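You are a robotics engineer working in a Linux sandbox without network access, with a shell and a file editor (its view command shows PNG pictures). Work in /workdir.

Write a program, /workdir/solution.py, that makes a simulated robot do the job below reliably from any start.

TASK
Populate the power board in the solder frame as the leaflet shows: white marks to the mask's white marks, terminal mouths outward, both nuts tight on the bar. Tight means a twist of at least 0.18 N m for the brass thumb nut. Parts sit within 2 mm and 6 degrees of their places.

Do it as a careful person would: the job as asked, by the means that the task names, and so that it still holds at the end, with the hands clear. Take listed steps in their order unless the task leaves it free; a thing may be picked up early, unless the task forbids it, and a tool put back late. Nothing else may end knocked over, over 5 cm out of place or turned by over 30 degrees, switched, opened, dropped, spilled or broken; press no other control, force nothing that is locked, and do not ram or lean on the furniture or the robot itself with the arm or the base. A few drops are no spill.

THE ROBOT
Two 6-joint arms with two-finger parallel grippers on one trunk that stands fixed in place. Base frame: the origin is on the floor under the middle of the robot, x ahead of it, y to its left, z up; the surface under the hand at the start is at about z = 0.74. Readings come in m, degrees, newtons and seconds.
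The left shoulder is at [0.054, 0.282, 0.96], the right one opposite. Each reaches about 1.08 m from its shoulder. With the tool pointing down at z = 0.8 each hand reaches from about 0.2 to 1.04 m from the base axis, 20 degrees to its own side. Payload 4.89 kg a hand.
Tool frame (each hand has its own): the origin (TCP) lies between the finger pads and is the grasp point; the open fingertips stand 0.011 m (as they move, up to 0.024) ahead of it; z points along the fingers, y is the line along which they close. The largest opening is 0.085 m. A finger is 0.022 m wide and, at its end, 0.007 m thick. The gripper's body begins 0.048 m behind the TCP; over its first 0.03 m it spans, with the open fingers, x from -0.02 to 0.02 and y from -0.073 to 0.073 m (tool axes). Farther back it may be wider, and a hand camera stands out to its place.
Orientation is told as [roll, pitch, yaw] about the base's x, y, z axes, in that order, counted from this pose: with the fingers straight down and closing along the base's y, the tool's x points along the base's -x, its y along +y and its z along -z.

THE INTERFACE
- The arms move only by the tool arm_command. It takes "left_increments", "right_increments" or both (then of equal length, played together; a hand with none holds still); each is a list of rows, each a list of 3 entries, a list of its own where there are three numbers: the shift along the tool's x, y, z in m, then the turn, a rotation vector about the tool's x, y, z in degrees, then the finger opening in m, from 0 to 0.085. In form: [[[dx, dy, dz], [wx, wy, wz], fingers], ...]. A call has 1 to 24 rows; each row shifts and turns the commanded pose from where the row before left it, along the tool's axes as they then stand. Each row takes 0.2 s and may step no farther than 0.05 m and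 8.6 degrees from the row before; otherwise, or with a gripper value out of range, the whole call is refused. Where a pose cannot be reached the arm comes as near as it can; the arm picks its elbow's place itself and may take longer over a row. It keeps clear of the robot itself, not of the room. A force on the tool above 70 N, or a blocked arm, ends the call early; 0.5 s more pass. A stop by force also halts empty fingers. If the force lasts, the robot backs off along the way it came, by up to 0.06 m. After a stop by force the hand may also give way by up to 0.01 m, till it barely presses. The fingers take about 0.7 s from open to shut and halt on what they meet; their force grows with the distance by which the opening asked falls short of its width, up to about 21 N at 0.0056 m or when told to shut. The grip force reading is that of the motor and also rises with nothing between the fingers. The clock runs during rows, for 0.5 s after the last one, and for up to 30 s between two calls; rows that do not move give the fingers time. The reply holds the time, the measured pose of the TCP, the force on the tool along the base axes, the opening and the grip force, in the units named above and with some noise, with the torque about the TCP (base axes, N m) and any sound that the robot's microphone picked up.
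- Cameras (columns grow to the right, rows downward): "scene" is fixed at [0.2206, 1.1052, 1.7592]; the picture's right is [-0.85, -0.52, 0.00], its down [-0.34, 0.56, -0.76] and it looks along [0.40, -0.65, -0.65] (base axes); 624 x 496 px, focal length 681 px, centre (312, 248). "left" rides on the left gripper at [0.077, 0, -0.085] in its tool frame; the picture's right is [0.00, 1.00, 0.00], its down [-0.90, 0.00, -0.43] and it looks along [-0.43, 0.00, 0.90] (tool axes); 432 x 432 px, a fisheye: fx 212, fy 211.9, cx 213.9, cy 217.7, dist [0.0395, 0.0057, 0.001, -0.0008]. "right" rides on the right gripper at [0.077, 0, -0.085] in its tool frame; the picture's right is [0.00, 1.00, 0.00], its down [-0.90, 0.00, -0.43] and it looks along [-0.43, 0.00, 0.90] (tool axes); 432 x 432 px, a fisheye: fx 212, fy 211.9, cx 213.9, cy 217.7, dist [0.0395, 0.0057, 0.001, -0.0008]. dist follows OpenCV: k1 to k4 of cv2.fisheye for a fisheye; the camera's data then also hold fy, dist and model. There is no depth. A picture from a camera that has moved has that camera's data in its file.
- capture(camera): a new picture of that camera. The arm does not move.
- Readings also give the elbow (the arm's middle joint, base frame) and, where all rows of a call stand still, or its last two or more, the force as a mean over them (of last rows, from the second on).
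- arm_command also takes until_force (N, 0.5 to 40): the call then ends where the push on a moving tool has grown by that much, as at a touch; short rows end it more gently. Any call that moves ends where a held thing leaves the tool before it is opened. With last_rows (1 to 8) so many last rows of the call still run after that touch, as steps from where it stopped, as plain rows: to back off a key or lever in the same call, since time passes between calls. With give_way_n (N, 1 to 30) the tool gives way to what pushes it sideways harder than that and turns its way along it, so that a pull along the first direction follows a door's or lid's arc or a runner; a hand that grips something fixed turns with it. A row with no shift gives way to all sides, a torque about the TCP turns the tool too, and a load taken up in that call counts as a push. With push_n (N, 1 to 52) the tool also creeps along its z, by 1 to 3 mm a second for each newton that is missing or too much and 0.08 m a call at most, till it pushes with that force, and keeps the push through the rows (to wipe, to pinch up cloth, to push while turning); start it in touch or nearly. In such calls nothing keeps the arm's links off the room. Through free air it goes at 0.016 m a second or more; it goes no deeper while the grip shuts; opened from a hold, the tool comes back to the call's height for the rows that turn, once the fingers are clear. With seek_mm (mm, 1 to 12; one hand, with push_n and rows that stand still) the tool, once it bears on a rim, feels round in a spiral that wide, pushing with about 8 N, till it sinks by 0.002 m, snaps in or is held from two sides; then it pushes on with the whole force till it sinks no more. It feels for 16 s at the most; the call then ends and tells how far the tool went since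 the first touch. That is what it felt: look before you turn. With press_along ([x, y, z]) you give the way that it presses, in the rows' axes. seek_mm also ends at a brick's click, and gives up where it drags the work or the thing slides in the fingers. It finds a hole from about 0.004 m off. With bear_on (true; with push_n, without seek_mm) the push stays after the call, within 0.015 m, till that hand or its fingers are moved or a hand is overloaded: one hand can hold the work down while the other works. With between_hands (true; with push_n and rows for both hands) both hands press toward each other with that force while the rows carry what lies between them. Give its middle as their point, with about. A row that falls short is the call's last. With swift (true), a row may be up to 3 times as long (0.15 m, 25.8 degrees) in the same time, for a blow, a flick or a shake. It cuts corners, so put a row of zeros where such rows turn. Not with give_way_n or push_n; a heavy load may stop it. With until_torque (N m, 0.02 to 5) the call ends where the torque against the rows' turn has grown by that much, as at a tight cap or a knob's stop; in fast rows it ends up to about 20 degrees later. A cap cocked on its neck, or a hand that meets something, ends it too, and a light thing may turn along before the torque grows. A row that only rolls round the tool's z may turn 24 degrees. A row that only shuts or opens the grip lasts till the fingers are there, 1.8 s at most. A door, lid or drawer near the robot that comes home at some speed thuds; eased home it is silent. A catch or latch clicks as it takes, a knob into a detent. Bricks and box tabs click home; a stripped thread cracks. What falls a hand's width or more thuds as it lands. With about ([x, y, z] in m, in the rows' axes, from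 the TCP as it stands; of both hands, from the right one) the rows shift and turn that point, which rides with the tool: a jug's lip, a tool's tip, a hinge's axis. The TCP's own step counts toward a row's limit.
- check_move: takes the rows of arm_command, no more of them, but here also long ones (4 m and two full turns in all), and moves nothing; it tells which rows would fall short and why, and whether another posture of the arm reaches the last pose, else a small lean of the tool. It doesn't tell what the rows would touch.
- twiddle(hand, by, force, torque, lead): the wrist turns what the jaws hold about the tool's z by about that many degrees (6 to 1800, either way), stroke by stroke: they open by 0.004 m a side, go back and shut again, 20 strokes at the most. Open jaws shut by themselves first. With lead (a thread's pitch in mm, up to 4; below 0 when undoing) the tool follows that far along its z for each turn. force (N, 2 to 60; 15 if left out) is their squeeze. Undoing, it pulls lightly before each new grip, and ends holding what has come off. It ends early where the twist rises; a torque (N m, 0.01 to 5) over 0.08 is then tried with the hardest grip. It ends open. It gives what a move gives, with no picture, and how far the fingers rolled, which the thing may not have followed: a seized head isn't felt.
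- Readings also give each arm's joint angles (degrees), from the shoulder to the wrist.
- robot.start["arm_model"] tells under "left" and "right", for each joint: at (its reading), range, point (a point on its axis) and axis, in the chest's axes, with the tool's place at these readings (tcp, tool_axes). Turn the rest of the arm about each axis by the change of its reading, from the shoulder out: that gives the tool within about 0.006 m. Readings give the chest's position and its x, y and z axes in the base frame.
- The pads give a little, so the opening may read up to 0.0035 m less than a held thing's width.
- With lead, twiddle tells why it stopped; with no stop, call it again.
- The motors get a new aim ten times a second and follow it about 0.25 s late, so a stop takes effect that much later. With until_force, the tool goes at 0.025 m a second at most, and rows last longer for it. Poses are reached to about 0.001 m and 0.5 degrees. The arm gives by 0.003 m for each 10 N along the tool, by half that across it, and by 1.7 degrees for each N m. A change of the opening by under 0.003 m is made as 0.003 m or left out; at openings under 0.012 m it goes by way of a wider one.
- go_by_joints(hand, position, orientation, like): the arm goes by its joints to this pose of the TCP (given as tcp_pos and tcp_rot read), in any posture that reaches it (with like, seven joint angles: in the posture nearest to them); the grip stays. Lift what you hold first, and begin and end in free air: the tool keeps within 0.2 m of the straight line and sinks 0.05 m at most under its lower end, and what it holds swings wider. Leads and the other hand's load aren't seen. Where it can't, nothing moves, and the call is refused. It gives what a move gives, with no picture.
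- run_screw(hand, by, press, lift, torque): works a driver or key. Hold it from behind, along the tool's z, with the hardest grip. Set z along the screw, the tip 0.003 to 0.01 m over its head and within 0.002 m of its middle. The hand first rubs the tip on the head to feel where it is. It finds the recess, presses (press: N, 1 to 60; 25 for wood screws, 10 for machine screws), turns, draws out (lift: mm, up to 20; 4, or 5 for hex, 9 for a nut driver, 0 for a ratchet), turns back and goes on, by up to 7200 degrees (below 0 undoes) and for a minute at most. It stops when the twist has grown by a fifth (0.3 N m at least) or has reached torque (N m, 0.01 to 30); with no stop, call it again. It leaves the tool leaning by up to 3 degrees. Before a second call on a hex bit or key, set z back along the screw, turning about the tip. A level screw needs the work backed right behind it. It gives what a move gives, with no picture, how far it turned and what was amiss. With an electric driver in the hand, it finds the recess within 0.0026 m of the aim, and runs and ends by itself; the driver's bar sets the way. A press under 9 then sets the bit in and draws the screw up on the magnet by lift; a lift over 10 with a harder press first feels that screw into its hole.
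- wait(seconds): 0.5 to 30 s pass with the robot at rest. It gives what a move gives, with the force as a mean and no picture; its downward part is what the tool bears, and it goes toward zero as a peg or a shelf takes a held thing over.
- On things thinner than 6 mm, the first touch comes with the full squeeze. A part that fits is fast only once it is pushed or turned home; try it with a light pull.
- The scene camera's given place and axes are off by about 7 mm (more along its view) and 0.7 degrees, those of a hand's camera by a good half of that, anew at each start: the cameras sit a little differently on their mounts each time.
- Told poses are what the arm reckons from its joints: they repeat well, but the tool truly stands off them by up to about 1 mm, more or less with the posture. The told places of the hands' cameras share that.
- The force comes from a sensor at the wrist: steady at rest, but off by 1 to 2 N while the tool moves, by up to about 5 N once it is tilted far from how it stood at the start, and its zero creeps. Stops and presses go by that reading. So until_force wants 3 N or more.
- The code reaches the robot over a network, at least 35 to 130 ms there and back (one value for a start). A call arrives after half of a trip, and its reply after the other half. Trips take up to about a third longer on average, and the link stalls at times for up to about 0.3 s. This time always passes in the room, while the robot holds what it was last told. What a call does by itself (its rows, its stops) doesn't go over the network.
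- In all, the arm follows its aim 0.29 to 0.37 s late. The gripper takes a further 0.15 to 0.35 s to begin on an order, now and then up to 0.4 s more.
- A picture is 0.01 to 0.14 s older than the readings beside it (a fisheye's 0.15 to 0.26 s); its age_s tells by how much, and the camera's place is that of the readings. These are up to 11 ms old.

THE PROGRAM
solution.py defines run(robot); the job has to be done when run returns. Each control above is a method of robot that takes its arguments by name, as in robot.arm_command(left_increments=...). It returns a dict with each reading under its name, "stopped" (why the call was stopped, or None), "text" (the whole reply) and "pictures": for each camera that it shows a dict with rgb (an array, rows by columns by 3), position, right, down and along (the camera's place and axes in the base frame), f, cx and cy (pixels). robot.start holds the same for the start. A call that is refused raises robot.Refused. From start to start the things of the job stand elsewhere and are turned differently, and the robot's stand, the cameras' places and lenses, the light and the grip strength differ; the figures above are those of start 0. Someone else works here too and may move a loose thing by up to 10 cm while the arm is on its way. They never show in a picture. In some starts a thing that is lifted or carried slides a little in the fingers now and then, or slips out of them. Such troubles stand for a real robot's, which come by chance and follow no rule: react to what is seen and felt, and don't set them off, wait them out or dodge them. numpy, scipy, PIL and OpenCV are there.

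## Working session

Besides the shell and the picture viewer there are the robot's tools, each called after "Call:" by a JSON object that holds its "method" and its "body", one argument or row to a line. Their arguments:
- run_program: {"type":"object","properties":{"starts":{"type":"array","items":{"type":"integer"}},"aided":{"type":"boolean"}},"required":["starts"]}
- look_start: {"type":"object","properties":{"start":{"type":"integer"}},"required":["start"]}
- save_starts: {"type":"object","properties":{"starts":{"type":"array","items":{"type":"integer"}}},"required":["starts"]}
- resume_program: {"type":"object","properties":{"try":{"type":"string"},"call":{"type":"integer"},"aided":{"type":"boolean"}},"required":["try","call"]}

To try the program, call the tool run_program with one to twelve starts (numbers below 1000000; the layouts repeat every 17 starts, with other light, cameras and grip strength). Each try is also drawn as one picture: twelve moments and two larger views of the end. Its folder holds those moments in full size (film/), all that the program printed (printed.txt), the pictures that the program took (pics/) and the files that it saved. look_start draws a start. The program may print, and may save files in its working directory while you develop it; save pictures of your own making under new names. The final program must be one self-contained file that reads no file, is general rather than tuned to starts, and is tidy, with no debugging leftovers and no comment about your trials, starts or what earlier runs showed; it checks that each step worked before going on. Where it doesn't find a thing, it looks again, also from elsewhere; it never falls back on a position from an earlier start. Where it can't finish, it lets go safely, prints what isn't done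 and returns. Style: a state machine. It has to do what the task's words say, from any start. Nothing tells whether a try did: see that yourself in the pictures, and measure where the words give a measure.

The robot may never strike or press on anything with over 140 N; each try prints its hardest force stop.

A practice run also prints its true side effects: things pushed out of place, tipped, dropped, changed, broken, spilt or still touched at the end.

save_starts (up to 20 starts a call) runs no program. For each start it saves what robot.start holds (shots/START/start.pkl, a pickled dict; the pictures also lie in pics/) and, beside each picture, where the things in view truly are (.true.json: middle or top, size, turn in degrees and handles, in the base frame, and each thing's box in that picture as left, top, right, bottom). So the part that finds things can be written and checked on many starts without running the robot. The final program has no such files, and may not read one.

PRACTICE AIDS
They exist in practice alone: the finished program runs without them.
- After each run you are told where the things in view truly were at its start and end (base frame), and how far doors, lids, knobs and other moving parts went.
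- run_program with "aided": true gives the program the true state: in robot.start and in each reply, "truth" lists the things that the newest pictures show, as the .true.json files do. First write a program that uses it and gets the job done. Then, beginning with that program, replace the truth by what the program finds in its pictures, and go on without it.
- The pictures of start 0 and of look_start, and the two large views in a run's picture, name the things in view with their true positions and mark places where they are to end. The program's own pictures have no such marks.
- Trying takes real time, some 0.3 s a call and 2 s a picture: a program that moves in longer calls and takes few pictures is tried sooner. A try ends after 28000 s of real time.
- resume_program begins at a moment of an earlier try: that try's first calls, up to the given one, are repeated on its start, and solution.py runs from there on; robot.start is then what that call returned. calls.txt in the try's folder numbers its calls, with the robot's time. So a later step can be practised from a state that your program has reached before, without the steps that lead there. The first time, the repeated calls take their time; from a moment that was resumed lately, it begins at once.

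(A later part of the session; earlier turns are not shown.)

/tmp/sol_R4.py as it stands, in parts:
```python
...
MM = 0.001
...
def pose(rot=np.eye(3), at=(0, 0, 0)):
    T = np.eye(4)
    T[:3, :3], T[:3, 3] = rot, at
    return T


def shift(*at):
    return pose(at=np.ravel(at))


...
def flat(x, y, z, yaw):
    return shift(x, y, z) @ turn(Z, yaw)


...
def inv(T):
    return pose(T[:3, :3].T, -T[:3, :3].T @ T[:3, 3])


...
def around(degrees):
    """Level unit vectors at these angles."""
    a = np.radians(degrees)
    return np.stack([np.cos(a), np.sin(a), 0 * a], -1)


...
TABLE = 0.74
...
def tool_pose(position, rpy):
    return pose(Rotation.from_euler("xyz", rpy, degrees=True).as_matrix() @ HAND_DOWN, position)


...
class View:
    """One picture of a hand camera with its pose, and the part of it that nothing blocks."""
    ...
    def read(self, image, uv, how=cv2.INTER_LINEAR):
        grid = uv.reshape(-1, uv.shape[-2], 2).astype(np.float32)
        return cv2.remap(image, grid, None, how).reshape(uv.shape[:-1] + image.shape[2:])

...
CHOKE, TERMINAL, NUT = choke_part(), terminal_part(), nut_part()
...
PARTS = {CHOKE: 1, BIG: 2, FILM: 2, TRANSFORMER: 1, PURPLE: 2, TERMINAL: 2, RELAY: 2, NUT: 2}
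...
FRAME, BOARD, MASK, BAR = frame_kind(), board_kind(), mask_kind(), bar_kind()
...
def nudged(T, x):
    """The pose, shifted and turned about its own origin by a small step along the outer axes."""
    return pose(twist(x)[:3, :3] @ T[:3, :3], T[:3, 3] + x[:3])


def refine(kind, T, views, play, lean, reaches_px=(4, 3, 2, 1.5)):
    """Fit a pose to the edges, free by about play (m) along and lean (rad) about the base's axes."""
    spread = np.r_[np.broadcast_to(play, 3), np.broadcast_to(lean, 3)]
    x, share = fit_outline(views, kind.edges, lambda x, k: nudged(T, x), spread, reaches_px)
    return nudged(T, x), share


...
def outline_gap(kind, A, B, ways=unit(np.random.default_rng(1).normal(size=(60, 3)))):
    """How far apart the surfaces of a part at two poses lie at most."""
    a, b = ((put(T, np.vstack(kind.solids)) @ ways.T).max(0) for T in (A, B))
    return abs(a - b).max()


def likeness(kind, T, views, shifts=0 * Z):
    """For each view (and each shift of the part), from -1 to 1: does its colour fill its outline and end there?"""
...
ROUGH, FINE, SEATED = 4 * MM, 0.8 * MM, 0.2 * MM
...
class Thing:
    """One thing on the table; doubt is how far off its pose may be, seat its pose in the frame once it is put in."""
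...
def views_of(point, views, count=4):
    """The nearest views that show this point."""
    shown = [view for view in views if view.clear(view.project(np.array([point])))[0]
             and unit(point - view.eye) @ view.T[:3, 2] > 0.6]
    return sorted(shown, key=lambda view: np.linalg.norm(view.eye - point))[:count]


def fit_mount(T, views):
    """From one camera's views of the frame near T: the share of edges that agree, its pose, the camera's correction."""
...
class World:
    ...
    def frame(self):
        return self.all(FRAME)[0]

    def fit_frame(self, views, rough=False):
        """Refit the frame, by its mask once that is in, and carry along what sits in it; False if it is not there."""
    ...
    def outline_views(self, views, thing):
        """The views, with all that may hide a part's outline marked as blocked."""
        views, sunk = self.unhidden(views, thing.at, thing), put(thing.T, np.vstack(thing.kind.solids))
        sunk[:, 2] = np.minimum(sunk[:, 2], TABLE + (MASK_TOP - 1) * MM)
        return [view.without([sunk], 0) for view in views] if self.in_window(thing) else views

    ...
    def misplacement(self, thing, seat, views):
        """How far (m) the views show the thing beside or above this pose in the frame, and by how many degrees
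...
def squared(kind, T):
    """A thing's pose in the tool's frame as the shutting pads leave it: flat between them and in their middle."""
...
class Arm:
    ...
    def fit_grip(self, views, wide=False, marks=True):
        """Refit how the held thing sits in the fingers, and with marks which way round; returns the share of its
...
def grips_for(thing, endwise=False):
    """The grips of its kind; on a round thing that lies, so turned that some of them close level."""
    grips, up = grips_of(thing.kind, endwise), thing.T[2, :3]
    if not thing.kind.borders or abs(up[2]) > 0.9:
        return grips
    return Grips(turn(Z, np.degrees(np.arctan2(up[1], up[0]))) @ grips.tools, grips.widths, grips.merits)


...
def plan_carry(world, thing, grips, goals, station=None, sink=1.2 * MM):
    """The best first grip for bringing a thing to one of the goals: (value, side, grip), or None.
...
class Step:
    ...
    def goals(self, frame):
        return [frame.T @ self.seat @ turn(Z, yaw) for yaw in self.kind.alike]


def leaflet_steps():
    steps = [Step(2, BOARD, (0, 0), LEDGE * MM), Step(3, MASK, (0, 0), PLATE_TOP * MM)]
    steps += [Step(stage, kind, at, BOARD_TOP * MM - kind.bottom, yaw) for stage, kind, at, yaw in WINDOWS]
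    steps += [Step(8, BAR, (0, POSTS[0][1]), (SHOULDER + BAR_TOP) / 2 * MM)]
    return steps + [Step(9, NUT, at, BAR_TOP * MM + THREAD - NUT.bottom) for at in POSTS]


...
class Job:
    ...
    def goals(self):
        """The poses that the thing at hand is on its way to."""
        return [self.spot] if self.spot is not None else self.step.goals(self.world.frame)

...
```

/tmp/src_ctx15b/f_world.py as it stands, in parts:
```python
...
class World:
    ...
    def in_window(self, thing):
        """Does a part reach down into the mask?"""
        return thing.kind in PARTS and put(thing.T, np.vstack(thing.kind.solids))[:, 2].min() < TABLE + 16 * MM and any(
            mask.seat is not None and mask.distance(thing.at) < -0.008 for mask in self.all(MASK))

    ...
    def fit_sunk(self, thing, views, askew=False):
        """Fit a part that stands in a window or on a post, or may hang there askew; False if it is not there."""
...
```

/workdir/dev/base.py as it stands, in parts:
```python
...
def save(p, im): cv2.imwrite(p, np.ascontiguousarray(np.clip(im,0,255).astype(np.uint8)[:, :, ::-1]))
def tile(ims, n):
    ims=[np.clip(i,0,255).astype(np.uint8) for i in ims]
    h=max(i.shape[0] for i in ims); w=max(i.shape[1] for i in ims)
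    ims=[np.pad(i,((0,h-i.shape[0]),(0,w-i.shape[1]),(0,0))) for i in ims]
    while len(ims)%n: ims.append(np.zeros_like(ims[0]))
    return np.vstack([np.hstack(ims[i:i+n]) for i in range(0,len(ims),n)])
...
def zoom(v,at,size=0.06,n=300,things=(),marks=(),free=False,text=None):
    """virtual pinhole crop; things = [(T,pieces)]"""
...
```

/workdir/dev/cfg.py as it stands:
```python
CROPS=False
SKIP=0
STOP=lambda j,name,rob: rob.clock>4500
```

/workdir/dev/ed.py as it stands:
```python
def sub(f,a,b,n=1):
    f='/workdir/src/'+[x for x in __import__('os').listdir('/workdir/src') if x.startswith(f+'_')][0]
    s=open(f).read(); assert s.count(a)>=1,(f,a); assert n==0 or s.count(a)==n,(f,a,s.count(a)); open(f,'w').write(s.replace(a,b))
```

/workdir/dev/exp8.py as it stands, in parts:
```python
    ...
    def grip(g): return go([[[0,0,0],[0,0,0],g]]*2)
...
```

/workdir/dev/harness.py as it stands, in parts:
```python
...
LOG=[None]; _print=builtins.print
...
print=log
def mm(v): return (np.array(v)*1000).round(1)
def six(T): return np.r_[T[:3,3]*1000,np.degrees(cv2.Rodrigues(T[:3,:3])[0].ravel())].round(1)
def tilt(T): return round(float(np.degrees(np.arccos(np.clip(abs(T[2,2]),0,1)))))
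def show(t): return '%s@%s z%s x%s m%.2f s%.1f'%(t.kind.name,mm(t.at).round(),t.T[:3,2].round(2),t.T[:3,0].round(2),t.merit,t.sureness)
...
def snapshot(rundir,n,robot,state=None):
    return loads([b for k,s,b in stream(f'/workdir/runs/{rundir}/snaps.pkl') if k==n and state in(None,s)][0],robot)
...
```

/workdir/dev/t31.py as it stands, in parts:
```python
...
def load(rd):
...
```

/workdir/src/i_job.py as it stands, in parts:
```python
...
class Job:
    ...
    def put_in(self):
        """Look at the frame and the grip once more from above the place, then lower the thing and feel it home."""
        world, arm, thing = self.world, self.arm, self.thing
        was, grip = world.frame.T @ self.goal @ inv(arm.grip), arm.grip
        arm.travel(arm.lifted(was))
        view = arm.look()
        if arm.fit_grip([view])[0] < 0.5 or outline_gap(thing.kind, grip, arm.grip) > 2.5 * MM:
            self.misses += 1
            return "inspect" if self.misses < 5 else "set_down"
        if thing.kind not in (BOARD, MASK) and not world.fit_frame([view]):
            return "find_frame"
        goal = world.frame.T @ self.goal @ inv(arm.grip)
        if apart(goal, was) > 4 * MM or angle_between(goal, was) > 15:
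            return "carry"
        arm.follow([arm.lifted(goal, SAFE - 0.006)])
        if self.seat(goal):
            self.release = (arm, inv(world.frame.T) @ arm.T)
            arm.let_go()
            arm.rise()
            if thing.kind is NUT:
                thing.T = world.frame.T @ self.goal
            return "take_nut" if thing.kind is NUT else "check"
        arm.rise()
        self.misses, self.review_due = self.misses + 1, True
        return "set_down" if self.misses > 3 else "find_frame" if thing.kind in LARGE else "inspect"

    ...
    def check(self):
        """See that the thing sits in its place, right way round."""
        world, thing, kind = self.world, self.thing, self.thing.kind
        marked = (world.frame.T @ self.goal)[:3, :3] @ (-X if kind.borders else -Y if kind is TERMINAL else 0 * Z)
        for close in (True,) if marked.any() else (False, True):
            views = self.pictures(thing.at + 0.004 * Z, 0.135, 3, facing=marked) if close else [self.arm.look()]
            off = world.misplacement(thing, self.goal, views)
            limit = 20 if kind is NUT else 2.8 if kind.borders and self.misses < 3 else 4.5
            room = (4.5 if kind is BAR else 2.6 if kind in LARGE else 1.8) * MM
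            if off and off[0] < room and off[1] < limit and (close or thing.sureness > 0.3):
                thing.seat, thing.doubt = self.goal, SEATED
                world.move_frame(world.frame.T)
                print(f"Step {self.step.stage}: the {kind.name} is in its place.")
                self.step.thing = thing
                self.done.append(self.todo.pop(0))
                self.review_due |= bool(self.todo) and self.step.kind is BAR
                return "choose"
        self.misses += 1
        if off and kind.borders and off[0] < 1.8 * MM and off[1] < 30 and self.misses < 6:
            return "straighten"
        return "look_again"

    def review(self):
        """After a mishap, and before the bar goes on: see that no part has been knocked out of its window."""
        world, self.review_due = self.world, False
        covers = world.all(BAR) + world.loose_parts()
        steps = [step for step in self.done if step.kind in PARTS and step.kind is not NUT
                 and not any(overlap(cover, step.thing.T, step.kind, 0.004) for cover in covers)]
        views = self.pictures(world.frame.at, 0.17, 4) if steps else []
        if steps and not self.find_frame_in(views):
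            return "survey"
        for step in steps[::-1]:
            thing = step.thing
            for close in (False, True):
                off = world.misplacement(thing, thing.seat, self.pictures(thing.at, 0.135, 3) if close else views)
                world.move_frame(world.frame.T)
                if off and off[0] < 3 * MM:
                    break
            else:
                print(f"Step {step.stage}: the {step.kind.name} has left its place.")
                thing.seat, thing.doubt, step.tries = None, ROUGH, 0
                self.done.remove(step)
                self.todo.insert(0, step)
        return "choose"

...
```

View /workdir/v/a.png

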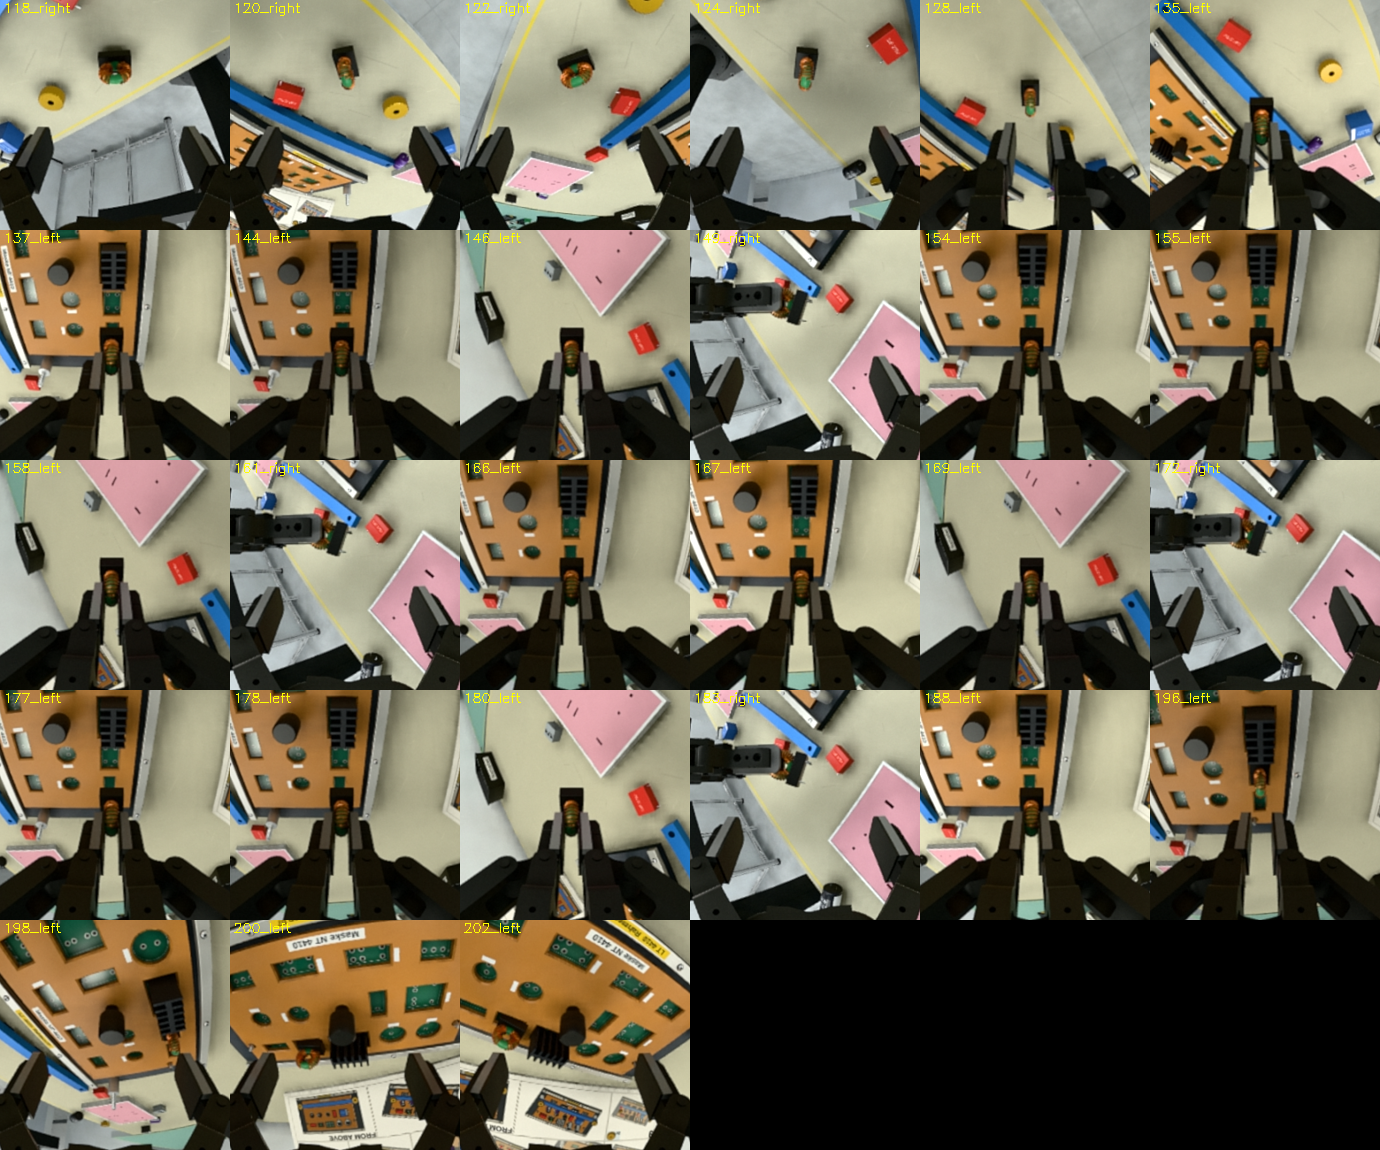

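```bash
cd /workdir && sed -n 62,130p src/g_arm.py; sed -n 1,30p src/f_world.py; grep -n "def outline_views" -A14 src/f_world.py; grep -n "def fit_frame" -A26 src/f_world.py; grep -n "^def fit_mount" -A14 src/*.py; sed -n 1,74p src/i_job.py | grep -n "def goals" -A12; grep -n "^HOME\|^SAFE\|HOME =" src/*.py
```

```text
    def __init__(self, robot, side, world):
        self.robot, self.side, self.world = robot, side, world
        self.rest = tool_pose([0.55, 0.48 if side == "left" else -0.48, 1.0], [0, 0, 0])
        self.opening, self.held, self.grip, self.width = WIDEST, None, None, 0.0
        self.mount, self.cast, self.blur, self.lenses = np.eye(4), None, 8, []
        self.partner = None
        self.note(robot.start)
        self.aim = self.T

    def note(self, reply):
        key = self.side + "_"
        self.T = tool_pose(reply[key + "tcp_pos"], reply[key + "tcp_rot"])
        self.force = np.array(reply[key + "contact_force"])
        self.torque = np.array(reply[key + "wrist_torque"])
        self.gap = reply[key + "finger_gap"]
        if self.held:
            self.held.T = self.T @ self.grip

    def torque_about(self, point):
        """The torque on the tool about the upright through a point."""
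        return (self.torque + np.cross(self.T[:3, 3] - point, self.force))[2]

    def send(self, poses, still=0, **options):
        """Go through these poses; returns why the robot ended the move early, if it did.

        The next move starts from the pose that was reached, unless the fingers may have drawn the tool aside.
        """
        rows, last, stopped = [], self.aim, None
        for T in poses:
            step = inv(last) @ T
            rows.append([step[:3, 3].tolist(), np.degrees(cv2.Rodrigues(step[:3, :3])[0].ravel()).tolist(),
                         self.opening])
            last = T
        rows += [[[0.0] * 3, [0.0] * 3, self.opening]] * still
        while rows and not stopped:
            reply = self.robot.arm_command(**{self.side + "_increments": rows[:ROWS]}, **options)
            rows, stopped = rows[ROWS:], reply["stopped"]
            self.note(reply)
        if stopped or len(poses) and (self.opening or self.held):
            last = self.T if stopped or apart(last, self.T) > 2 * MM else between(last, self.T, 0.7)
        self.aim = last
        empty = self.gap < max(self.width - 5 * MM, self.opening + 0.7 * MM) or "left the tool" in str(stopped)
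        if self.held and empty:
            raise Dropped(f"the {self.held.kind.name} slipped out")
        if stopped and (not options or "blocked" in stopped):
            raise Setback(stopped)
        return stopped

    def follow(self, corners, step=ROW_STEP, **options):
        poses, last = [], self.aim
        for T in corners:
            n = int(max(apart(last, T) / step, angle_between(last, T) / ROW_TURN)) + 1
            poses += [between(last, T, (k + 1) / n) for k in range(n)]
            last = T
        return self.send(poses, **options)

    def feel(self, goal, force=4.0):
        """Go straight to the goal, ever more slowly and with a firm hold on any load, until a touch; returns how far
        short of it the tool stopped."""
        self.opening = 0.0 if self.held else self.opening
        start, length = self.aim, max(apart(self.aim, goal), MM)
        left = np.r_[np.arange(0, 0.012, 0.002), np.arange(0.012, 0.2, 0.005)]
        shares = 1 - left[left < length][::-1] / length
        if angle_between(start, goal) * shares[0] > ROW_TURN or angle_between(start, goal) > ROW_TURN * length / 0.005:
            raise Setback("the tool is turned too far from its aim")
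        self.send([between(start, goal, share) for share in shares], still=1, until_force=force)
        return float((goal[:3, 3] - self.T[:3, 3]) @ unit(goal[:3, 3] - start[:3, 3]))

    def spin(self, poses, **options):


# ---------------------------------------------------------------- what is known of the table

ROUGH, FINE, SEATED = 4 * MM, 0.8 * MM, 0.2 * MM
FARTHEST = 1.1
HEIGHTS = (0.0, 0.012, 0.024, 0.036, 0.048)
LARGE = {FRAME: 1, BOARD: 1, MASK: 1, BAR: 1, FOAM: 2}


class Thing:
    """One thing on the table; doubt is how far off its pose may be, seat its pose in the frame once it is put in."""

    def __init__(self, kind, T, doubt=ROUGH):
        self.kind, self.T, self.doubt = kind, T, doubt
        self.seat, self.tray, self.merit, self.sureness = None, None, 1.0, 0.0

    @property
    def at(self):
        return self.T[:3, 3]

    def bodies(self):
        return [put(self.T, solid) for solid in self.kind.solids]

    def distance(self, point):
        """How far its outline, seen from above, is from a point (below 0 inside)."""
        rim = put(self.T, self.kind.corners)[:, :2].astype(np.float32)
        return -cv2.pointPolygonTest(rim[hull_order(rim)], tuple(np.float64(point[:2])), True)

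    def covers(self, point):
196:    def outline_views(self, views, thing):
197-        """The views, with all that may hide a part's outline marked as blocked."""
198-        views, sunk = self.unhidden(views, thing.at, thing), put(thing.T, np.vstack(thing.kind.solids))
199-        sunk[:, 2] = np.minimum(sunk[:, 2], TABLE + (MASK_TOP - 1) * MM)
200-        return [view.without([sunk], 0) for view in views] if self.in_window(thing) else views
201-
202-    def confirm(self, thing, view):
203-        """Is the thing still where it was seen? Its place is set right by this one view."""
204-        views = self.uncovered([view], thing) if thing.kind in LARGE else self.unhidden([view], thing.at, thing)
205-        T, share = refine(thing.kind, thing.T, views, (MM, MM, 0.3 * MM), (0.005, 0.005, 0.02))
206-        looks = 0.1 if thing.kind in LARGE else likeness(thing.kind, T, views)[0]
207-        if (share + 0.2 * looks < 0.52 or looks < 0.05 and share < 0.75
208-                or outline_gap(thing.kind, T, thing.T) > 3.5 * MM):
209-            return False
210-        thing.T = T
77:    def fit_frame(self, views, rough=False):
78-        """Refit the frame, by its mask once that is in, and carry along what sits in it; False if it is not there."""
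79-        guide = next((mask for mask in self.all(MASK) if mask.seat is not None), self.frame)
80-        seat = np.eye(4) if guide.seat is None else guide.seat
81-        guide.T = level(guide.T, seat[2, 3])
82-        if self.fit_large(guide, views, rough) < 0.5:
83-            return False
84-        self.move_frame(guide.T @ inv(seat))
85-        return True
86-
87-    def move_frame(self, T):
88-        self.frame.T = T
89-        for thing in self.things:
90-            if thing.seat is not None:
91-                thing.T = T @ thing.seat
92-
93-    def heights(self, things):
94-        """A chart of the height of these things' tops."""
95-        image = np.zeros(CHART_SHAPE, np.float32)
96-        for body in sorted((body for thing in things for body in thing.bodies()), key=lambda body: body[:, 2].max()):
97-            paint(image, np.eye(4), body, float(body[:, 2].max() - TABLE))
98-        return image
99-
100-    def ground(self):
101-        """A chart of the height of the plates that a part may lie on."""
102-        image = self.heights([thing for thing in self.things if thing.kind in LARGE])
103-        return cv2.morphologyEx(np.minimum(image, MASK_TOP * MM), cv2.MORPH_OPEN, disc(0.006))
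src/f_world.py:46:def fit_mount(T, views):
src/f_world.py-47-    """From one camera's views of the frame near T: the share of edges that agree, its pose, the camera's correction."""
src/f_world.py-48-    def fit(start):
src/f_world.py-49-        x, share = fit_outline(views, FRAME.edges, lambda x, k: start @ twist(x),
src/f_world.py-50-                               [0.005, 0.005, 0.0002, 0.001, 0.001, 0.03] + [0.004] * 3 + [0.01] * 3,
src/f_world.py-51-                               (12, 8, 5, 3, 2, 1.5), lambda x: twist(x[6:]))
src/f_world.py-52-        return share, level(start @ twist(x), 0.0), twist(x[6:])
src/f_world.py-53-
src/f_world.py-54-    fits = [fit(start) for start in T @ FRAME.turns]
src/f_world.py-55-    for way in range(0, 360, 60):
src/f_world.py-56-        if max(share for share, _, _ in fits) < 0.72:
src/f_world.py-57-            fits += [fit(shift(0.008 * around(float(way))) @ start) for start in T @ FRAME.turns]
src/f_world.py-58-    return max(fits, key=lambda item: item[0])
src/f_world.py-59-
src/f_world.py-60-
19:    def goals(self, frame):
20-        return [frame.T @ self.seat @ turn(Z, yaw) for yaw in self.kind.alike]
21-
22-
23-def leaflet_steps():
24-    steps = [Step(2, BOARD, (0, 0), LEDGE * MM), Step(3, MASK, (0, 0), PLATE_TOP * MM)]
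25-    steps += [Step(stage, kind, at, BOARD_TOP * MM - kind.bottom, yaw) for stage, kind, at, yaw in WINDOWS]
26-    steps += [Step(8, BAR, (0, POSTS[0][1]), (SHOULDER + BAR_TOP) / 2 * MM)]
27-    return steps + [Step(9, NUT, at, BAR_TOP * MM + THREAD - NUT.bottom) for at in POSTS]
28-
29-
30-def overlap(thing, T, kind, margin):
31-    """Does a thing, seen from above, reach into the outline of another kind at pose T?"""
--
66:    def goals(self):
67-        """The poses that the thing at hand is on its way to."""
68-        return [self.spot] if self.spot is not None else self.step.goals(self.world.frame)
69-
70-    def use(self, arm):
71-        arm.partner.park()
72-        self.arm = arm
73-        return arm
74-
src/g_arm.py:4:SAFE, LOW = TABLE + 0.072, TABLE + 0.064
src/i_job.py:6:HOME = 2.3 * MM
```

```bash
cd /workdir && cat > /tmp/f121.py <<'EOF'
exec(open('/workdir/dev/harness.py').read()); LOG[0]=sys.stdout
import os
RD='/workdir/runs/046_start121/pics/'
ref=snapshot('045_start117',221,None,'check')
class R: pass
w=World(); arms=ref.arms
for a in arms.values(): a.world=w; a.robot=R(); a.robot.n=0; a.held=None
LENSES={s:np.mean(a.lenses,0) for s,a in arms.items()}
for a in arms.values(): a.mount,a.cast,a.blur=np.eye(4),None,8
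far=tool_pose([0.55,0.9,1.5],[0,0,0])
def picture(n):
    p=glob.glob(RD+'%03d_*t.png'%n)[0]; d=json.load(open(p[:-3]+'json')); d['rgb']=cv2.imread(p)[:,:,::-1]; return d,p.split('_')[-1][:-4]
def toolof(n):
    d,s=picture(n); L=LENSES[s]; return View(d).told@inv(pose(Rotation.from_matrix(L[:3,:3]).as_matrix(),L[:3,3]))
def look(n,gap=0.085,keep=False):
    d,s=picture(n); a=arms[s]; a.T=toolof(n); a.gap=gap
    if not keep: a.partner.T=far
    a.robot.capture=lambda camera: {'pictures':{camera:d}}
    if a.held: a.held.T=a.T@a.grip
    return a.look()
if not os.path.exists('/tmp/m121.pkl'):
    V={s:[look(n) for n in ns] for s,ns in dict(left=(3,6,8,11,13,16,52,54,57,59,62,64),right=(20,22,25,27,30,32,35,37,40,42,45,47)).items()}
    M={}
    for s in V:
        sh,T,m=fit_mount(flat(0.87,0.119,TABLE,-100),views_of(np.array([.87,.119,TABLE]),V[s][:6])+V[s][6:]); print(s,sh,six(T),six(m)); M[s]=(m,arms[s].cast,T)
    pickle.dump(M,open('/tmp/m121.pkl','wb'))
M=pickle.load(open('/tmp/m121.pkl','rb'))
for s,a in arms.items(): a.mount,a.cast,a.blur=M[s][0],M[s][1],2
steps=leaflet_steps()
w.things=[Thing(FRAME,flat(0.87,0.119,TABLE,-100),FINE)]
for st in steps[:2]:
    t=Thing(st.kind,w.frame.T@st.seat,SEATED); t.seat=st.seat; w.things.append(t)
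ch=Thing(CHOKE,w.frame.T@steps[2].seat,FINE); w.things.append(ch)
EOF
cat > /tmp/f2.py <<'EOF'
exec(open('/tmp/f121.py').read())
ims=[]
for ns in ((196,),(198,200,202),(731,733,735,737)):
    try: views=[look(n,0.017 if n==196 else .085) for n in ns]
    except Exception as e: print(e); continue
    ch.T=w.frame.T@steps[2].seat; w.fit_frame(views); ch.T=w.frame.T@steps[2].seat
    o=w.outline_views(views,ch)
    T,share=refine(CHOKE, ch.T, o, (0.3 * MM, 0.3 * MM, 2 * MM), 0.02, (6, 4, 3, 2, 1.5))
    print(ns,'seated',round(share,2),likeness(CHOKE,T,o),six(T@inv(ch.T))[3:],mm(T[:3,3]-ch.at))
    fits=[]
    for lift,(lean,way) in product((3,7),[(0, 0)] + [(12, way) for way in range(0, 360, 60)]):
        start = nudged(ch.T, np.r_[0, 0, lift * MM, np.radians(lean) * around(float(way))])
        fits.append(refine(CHOKE, start, o, 2 * MM, 0.1))
    B,more=max(fits,key=itemgetter(1))
    print('   askew',round(more,2),likeness(CHOKE,B,o),six(B@inv(ch.T))[3:],mm(B[:3,3]-ch.at))
    for v in o: ims+=[zoom(v,ch.at,.06,200,[(P,CHOKE.edges)],free=True) for P in (T,B)]
    print(w.misplacement(ch,steps[2].seat,views))
# grip
L=arms['left']; L.width=0.010; ch.T=flat(0.64,0.07,TABLE+0.0045+0.01525,54); ch.sureness=9
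vs=[look(n) for n in (118,120,122,124)]; ch.T,s=refine(CHOKE,ch.T,vs,3*MM,0.1,(6,4,3,2,1.5)); print('on table',s,show(ch))
L.held=None; v=look(128,.022); print(six(inv(L.T@shift(0,0,.04))@ch.T))
L.held=ch; L.grip=squared(CHOKE,inv(L.T@shift(0,0,.04))@ch.T)
for ns in ((135,),(137,),(144,146,149),(154,),(155,158,161),(166,),(167,169,172),(177,),(178,180,183),(188,)):
    ns=ns[-2:]; views=[look(ns[0],.0095)]+[look(n,keep=True) for n in ns[1:]]
    r=L.fit_grip(views,wide=len(ns)>1); print(ns,'grip',mm(L.grip[:3,3]),'up',L.grip[:3,2].round(2))
    ims+=[zoom(v,ch.at,.06,200,[(shift(r[1]*(v.arm is not L))@ch.T,CHOKE.edges)],free=True,text=str(n)) for v,n in zip(views,ns)]
save('/workdir/v/a.png',tile(ims,8))
EOF
python3 /tmp/f2.py
```

```text
left 0.8539527302363488 [ 870.1  119.3  740.     0.     0.  -100.1] [ 1.1 -2.1  1.3  0.4  0.4 -0.1]
right 0.8419711129991504 [ 870.   118.9  740.     0.     0.  -100.2] [-1.4  1.4  1.4  0.2  0.2  0.2]
    fit_large mask 1 0.83 [0.2 0.4 1.4] yaw -0.13
(196,) seated 0.68 [0.113] [ 0.4 -1.3 -0.5] [ 0.4 -0.   1.1]
   askew 0.75 [0.305] [14.7 -2.3 -1.9] [-0.   2.1 11.9]
    fit_large mask 1 0.79 [ 0.  -0.   1.4] yaw -0.01
    sits 1 0.4mm 1.3deg [ 0.2 -1.2 -0.5] [ 0.4 -0.   1. ] s9.00
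(np.float64(0.0003863798621159817), np.float64(1.2801787233013024))
    fit_large mask 3 0.73 [0.4 0.2 1.6] yaw 0.07
(198, 200, 202) seated 0.56 [0.47  0.507 0.395] [ 1.3 -0.6 -0.2] [0.1 1.  4.5]
   askew 0.71 [0.481 0.566 0.512] [ 7.1 -1.   0.3] [-0.   1.6  5.4]
    fit_large mask 3 0.73 [0.  0.  1.6] yaw -0.01
    sits 3 3.5mm 1.3deg [ 1.3 -0.2 -0.2] [0.1 1.  4.5] s9.00
(np.float64(0.0034852362125007428), np.float64(1.321498745293))
    fit_large mask 4 0.43 [0. 0. 0.] yaw 0.00
(731, 733, 735, 737) seated 0.59 [0.452 0.473 0.541 0.449] [ 0.1 -1.6 -0.7] [0.1 0.9 4.7]
   askew 0.71 [0.447 0.472 0.64  0.572] [ 6.7 -4.  -0.8] [-0.3  1.9  5. ]
    fit_large mask 4 0.43 [0. 0. 0.] yaw 0.00
    sits 4 3.7mm 1.7deg [ 0.1 -1.6 -0.7] [0.1 0.9 4.7] s9.00
(np.float64(0.0036517223346750347), np.float64(1.739324484780629))
on table 0.6636050516647531 choke@[640.  70. 761.] z[0.01 0.   1.  ] x[ 0.6   0.8  -0.01] m1.00 s9.0
[   2.3   -1.6   29.2   -0.4 -165.3   -0.2]
    fit_grip left 1 share 0.83 move [0.  0.  1.4] [ 0.1 -4.7 -0.2] off [0. 0. 0.] gap 9.5
(135,) grip [ 2.3  0.  30.6] up [-0.17  0.   -0.98]
    fit_grip left 1 share 0.85 move [ 0.4 -0.   0.2] [ 0.2 -3.8  0. ] off [0. 0. 0.] gap 9.5
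(137,) grip [ 2.7 -0.  30.8] up [-0.11  0.01 -0.99]
    fit_grip left 2 share 0.64 move [ 0.  -0.1 -2.1] [0.6 9.6 0.3] off [-1.3 -0.4  0.3] gap 9.5
(146, 149) grip [ 2.7 -0.1 28.7] up [-0.27  0.02 -0.96]
    fit_grip left 1 share 0.82 move [-0.8  0.1  2.2] [-0.3 -4.5  0.2] off [0. 0. 0.] gap 9.5
(154,) grip [ 1.9  0.  30.9] up [-0.2   0.01 -0.98]
    fit_grip left 2 share 0.68 move [ 0.6  0.3 -2.1] [ 0.4  5.1 -0. ] off [-1.4 -0.4  0.2] gap 9.5
(158, 161) grip [ 2.5  0.4 28.8] up [-0.28  0.02 -0.96]
    fit_grip left 1 share 0.86 move [-0.9 -0.3  2.4] [ 0.2 -3.1 -0.1] off [0. 0. 0.] gap 9.5
(166,) grip [ 1.7  0.1 31.2] up [-0.23  0.02 -0.97]
    fit_grip left 2 share 0.65 move [ 1.1  0.3 -2.7] [0.4 2.6 0.1] off [-0.8  0.2  0.2] gap 9.5
(169, 172) grip [ 2.7  0.4 28.5] up [-0.27  0.03 -0.96]
    fit_grip left 1 share 0.85 move [-0.9 -0.3  2.3] [ 0.1 -1.8  0.1] off [0. 0. 0.] gap 9.5
(177,) grip [ 1.8  0.2 30.8] up [-0.24  0.03 -0.97]
    fit_grip left 2 share 0.67 move [ 2.  -0.1 -0.3] [-0.2 -0.1  0.3] off [-1.3  1.1  0.6] gap 9.5
(180, 183) grip [ 3.8  0.1 30.5] up [-0.24  0.02 -0.97]
    fit_grip left 1 share 0.80 move [-1.9 -0.   0.3] [-0.1 -3.1 -0. ] off [0. 0. 0.] gap 9.5
(188,) grip [ 2.   0.  30.8] up [-0.19  0.02 -0.98]
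```

View /workdir/v/a.png

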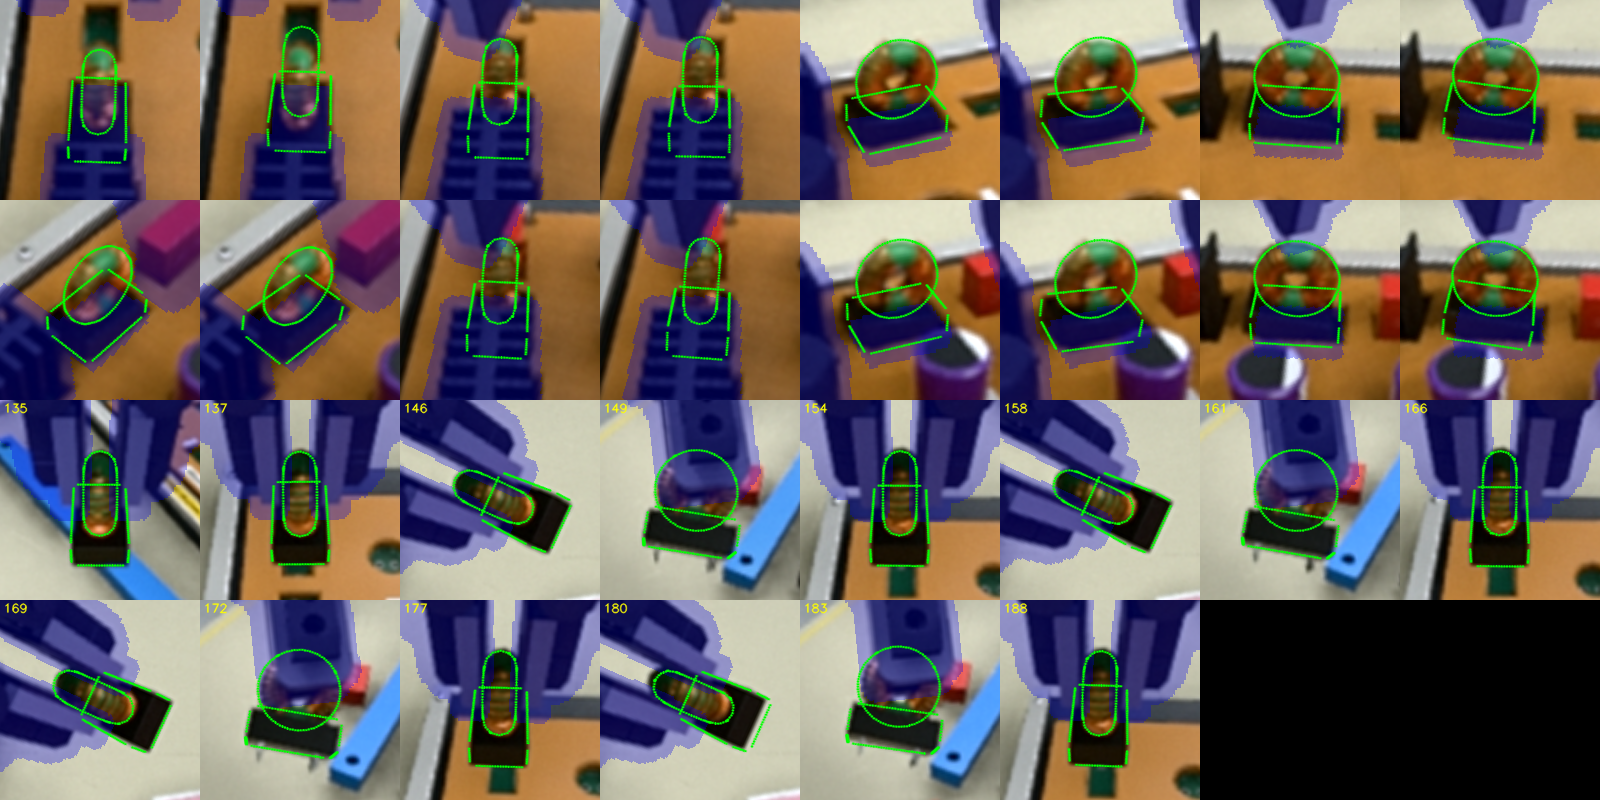

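```bash
cd /workdir && python3 - <<'EOF'
import glob,re,numpy as np,collections
D=collections.defaultdict(list)
for p in sorted(glob.glob('runs/04[1-5]_*/log.txt')):
    st=None
    for l in open(p):
        m=re.match(r'#(\d+) t\d+ (\w+) (\S+)',l)
        if m: st=m.groups()
        m=re.match(r'\s+sits (\d) (None|[\d.]+)(?:mm ([\d.]+)deg)?(.*)',l)
        if m and st:
            key=(st[1],m[1], st[2] if st[1]=='CHECK' else '')
            D[key].append((9.9 if m[2]=='None' else float(m[2]),p[5:17],st[0],m[3]))
for k,v in sorted(D.items()):
    a=np.array([x[0] for x in v]); print(k,len(v),np.percentile(a,(50,90,97)).round(1),[x for x in sorted(v)[::-1][:9] if x[0]>1.3])
EOF
```

```text
('CHECK', '1', 'bar') 28 [2.3 4.  4.5] [(5.5, '041_start55/', '992', '0.3'), (4.3, '041_start55/', '883', '0.4'), (4.3, '041_start55/', '1051', '0.4'), (3.9, '041_start55/', '1021', '0.5'), (3.6, '041_start55/', '926', '0.1'), (3.4, '045_start130', '1030', '1.1'), (3.0, '045_start117', '725', '0.4'), (2.9, '045_start123', '842', '1.1'), (2.9, '044_start111', '771', '1.3')]
('CHECK', '1', 'board') 31 [1.3 1.8 3. ] [(9.9, '044_start115', '75', None), (2.2, '043_start101', '93', '1.0'), (1.8, '045_start117', '71', '0.1'), (1.8, '044_start116', '71', '0.9'), (1.8, '041_start62/', '70', '0.8'), (1.7, '045_start123', '70', '0.5'), (1.6, '044_start113', '70', '1.5'), (1.5, '045_start133', '70', '0.3'), (1.5, '044_start110', '72', '0.5')]
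('CHECK', '1', 'choke') 28 [0.4 9.9 9.9] [(9.9, '045_start130', '207', None), (9.9, '045_start117', '162', None), (9.9, '044_start115', '183', None), (9.9, '044_start113', '150', None), (9.9, '044_start111', '118', None), (9.9, '044_start110', '134', None), (9.9, '044_start109', '255', None), (9.9, '043_start108', '137', None), (9.9, '043_start107', '139', None)]
('CHECK', '1', 'film') 55 [0.2 1.2 2. ] [(9.9, '044_start113', '316', None), (2.4, '044_start109', '465', '0.4'), (1.7, '045_start127', '327', '0.2'), (1.5, '041_start58/', '328', '1.1'), (1.4, '041_start55/', '386', '0.5')]
('CHECK', '1', 'mask') 30 [0.8 1.2 1.8] [(2.1, '041_start53/', '100', '0.8'), (1.7, '043_start102', '121', '0.6'), (1.5, '044_start110', '99', '0.4')]
('CHECK', '1', 'nut') 43 [0.5 0.8 1.1] []
('CHECK', '1', 'relay') 48 [0.4 0.8 6.4] [(9.9, '045_start130', '965', None), (9.9, '043_start100', '706', None), (1.4, '041_start55/', '837', '0.2')]
('CHECK', '1', 'transformer') 27 [0.4 0.7 0.7] []
('CHECK', '3', 'bar') 5 [3.2 3.5 3.7] [(3.7, '041_start55/', '992', '0.2'), (3.3, '041_start55/', '926', '0.3'), (3.2, '041_start55/', '1051', '0.2'), (2.9, '041_start55/', '883', '0.2'), (2.9, '041_start55/', '1021', '0.2')]
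('CHECK', '3', 'board') 1 [9.9 9.9 9.9] [(9.9, '044_start115', '75', None)]
('CHECK', '3', 'choke') 12 [0.4 0.6 0.7] []
('CHECK', '3', 'film') 39 [0.4 0.7 0.9] []
('CHECK', '3', 'large') 83 [0.4 0.8 0.9] []
('CHECK', '3', 'purple') 92 [0.4 0.7 9.9] [(9.9, '045_start130', '641', None), (9.9, '043_start106', '622', None), (9.9, '043_start103', '477', None), (9.9, '043_start102', '499', None)]
('CHECK', '3', 'relay') 8 [0.4 0.6 0.7] []
('CHECK', '3', 'terminal') 47 [0.3 0.7 0.9] [(1.6, '043_start106', '834', '1.7')]
('REVIEW', '3', '') 1 [0.4 0.4 0.4] []
('REVIEW', '4', '') 373 [0.4 0.8 1.7] [(3.5, '045_start117', '690', '179.2'), (2.4, '045_start131', '588', '179.7'), (2.2, '044_start115', '980', '1.8'), (2.2, '044_start115', '791', '0.5'), (2.2, '043_start101', '577', '1.0'), (2.1, '044_start115', '584', '1.5'), (2.1, '044_start109', '803', '179.7'), (2.1, '043_start100', '629', '179.6'), (2.0, '043_start100', '713', '179.0')]
```

```bash
cd /workdir && cat > /tmp/e22.py <<'EOF'
exec(open('/workdir/dev/ed.py').read())
sub('i','''        if arm.fit_grip([view])[0] < 0.5 or outline_gap(thing.kind, grip, arm.grip) > 2.5 * MM:
            self.misses += 1
''','''        share = arm.fit_grip([view])[0]
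        if self.misses and thing.kind in PARTS and outline_gap(thing.kind, grip, arm.grip) < 4.5 * MM:
            arm.grip = grip  # After a miss both cameras have measured the grip, which tells more than this one.
        if share < 0.5 or outline_gap(thing.kind, grip, arm.grip) > 2.5 * MM:
            self.misses += 1
''')
sub('i','''        for close in (True,) if marked.any() else (False, True):
''','''        doubtful = marked.any() or kind is CHOKE or self.misses and kind in PARTS and kind is not NUT
        for close in (True,) if doubtful else (False, True):
''')
sub('i','''                if off and off[0] < 3 * MM:
                    break''','''                if off and off[0] < (2.2 if close else 1.8) * MM:
                    break''')
EOF
python3 /tmp/e22.py; cat > /tmp/f3.py <<'EOF'
exec(open('/tmp/f121.py').read())
for ns in ((198,200,202,204),(731,733,735,737),(437,439,441,443),(386,388,390,392),(516,518,520,522)):
    views=[look(n) for n in ns]
    w.fit_frame(views,True); w.misplacement(ch,steps[2].seat,views)
views=[look(n) for n in (198,200,202,204)]; w.fit_frame(views,True); w.misplacement(ch,steps[2].seat,views)
print(w.in_window(ch), w.fit_sunk(ch,views,True), show(ch))
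ch.seat=None; goals=steps[2].goals(w.frame)
p=plan_carry(w,ch,grips_for(ch),goals,ref.station); print(p and (p[0],p[1],p[2].widths,tilt(ch.T@p[2].tools[0])))
EOF
python3 /tmp/f3.py; grep -n "def in_window" -A8 src/f_world.py
```

```text
    fit_large mask 4 0.72 [0.5 0.6 1.5] yaw -0.11
    fit_large mask 4 0.72 [-0.  -0.   1.5] yaw 0.00
    sits 4 0.2mm 2.7deg [-2.6  0.4 -0.5] [ 0.1  0.1 -0.2] s9.00
    fit_large mask 4 0.43 [0. 0. 0.] yaw 0.00
    fit_large mask 4 0.43 [0. 0. 0.] yaw 0.00
    sits 4 3.8mm 1.7deg [-0.  -1.6 -0.7] [0.1 0.9 4.8] s9.00
    fit_large mask 4 0.57 [-0.5 -0.   1.5] yaw 0.01
    fit_large mask 4 0.57 [ 0.  -0.   1.4] yaw -0.01
    sits 4 0.2mm 2.3deg [-2.1  0.8 -0.4] [ 0.2  0.  -0.2] s9.00
    fit_large mask 4 0.65 [0.3 0.1 1.7] yaw -0.05
    fit_large mask 4 0.65 [0.  0.  1.7] yaw -0.00
    sits 4 1.1mm 1.3deg [-0.8 -0.8 -0.6] [1.1 0.2 1.9] s9.00
    fit_large mask 4 0.48 [0. 0. 0.] yaw 0.00
    fit_large mask 4 0.47 [0. 0. 0.] yaw 0.00
    sits 4 2.9mm 0.7deg [-0.4  0.5  0.2] [-0.   0.7  3.9] s9.00
    fit_large mask 4 0.72 [ 0.2 -0.   1.5] yaw 0.04
    fit_large mask 4 0.71 [-0.  -0.   1.5] yaw 0.01
    sits 4 0.2mm 2.7deg [-2.6  0.5 -0.6] [ 0.1  0.1 -0.2] s9.00
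True True choke@[906.  71. 772.] z[-0.02 -0.13  0.99] x[-0.18 -0.97 -0.13] m1.00 s9.0
(np.float64(1.6933234519276512), 'left', array([0.01]), 22)
174:    def in_window(self, thing):
175-        """Does a part reach down into the mask?"""
176-        return thing.kind in PARTS and put(thing.T, np.vstack(thing.kind.solids))[:, 2].min() < TABLE + 16 * MM and any(
177-            mask.seat is not None and mask.distance(thing.at) < -0.008 for mask in self.all(MASK))
178-
179-    def tray_of(self, thing):
180-        """The foam tray that a part's leads may stick in, or None."""
181-        tips = np.vstack([put(T, thing.kind.tips) for T in thing.T @ thing.kind.turns])
182-        tips = tips[tips[:, 2] > TABLE + 3 * MM]
```

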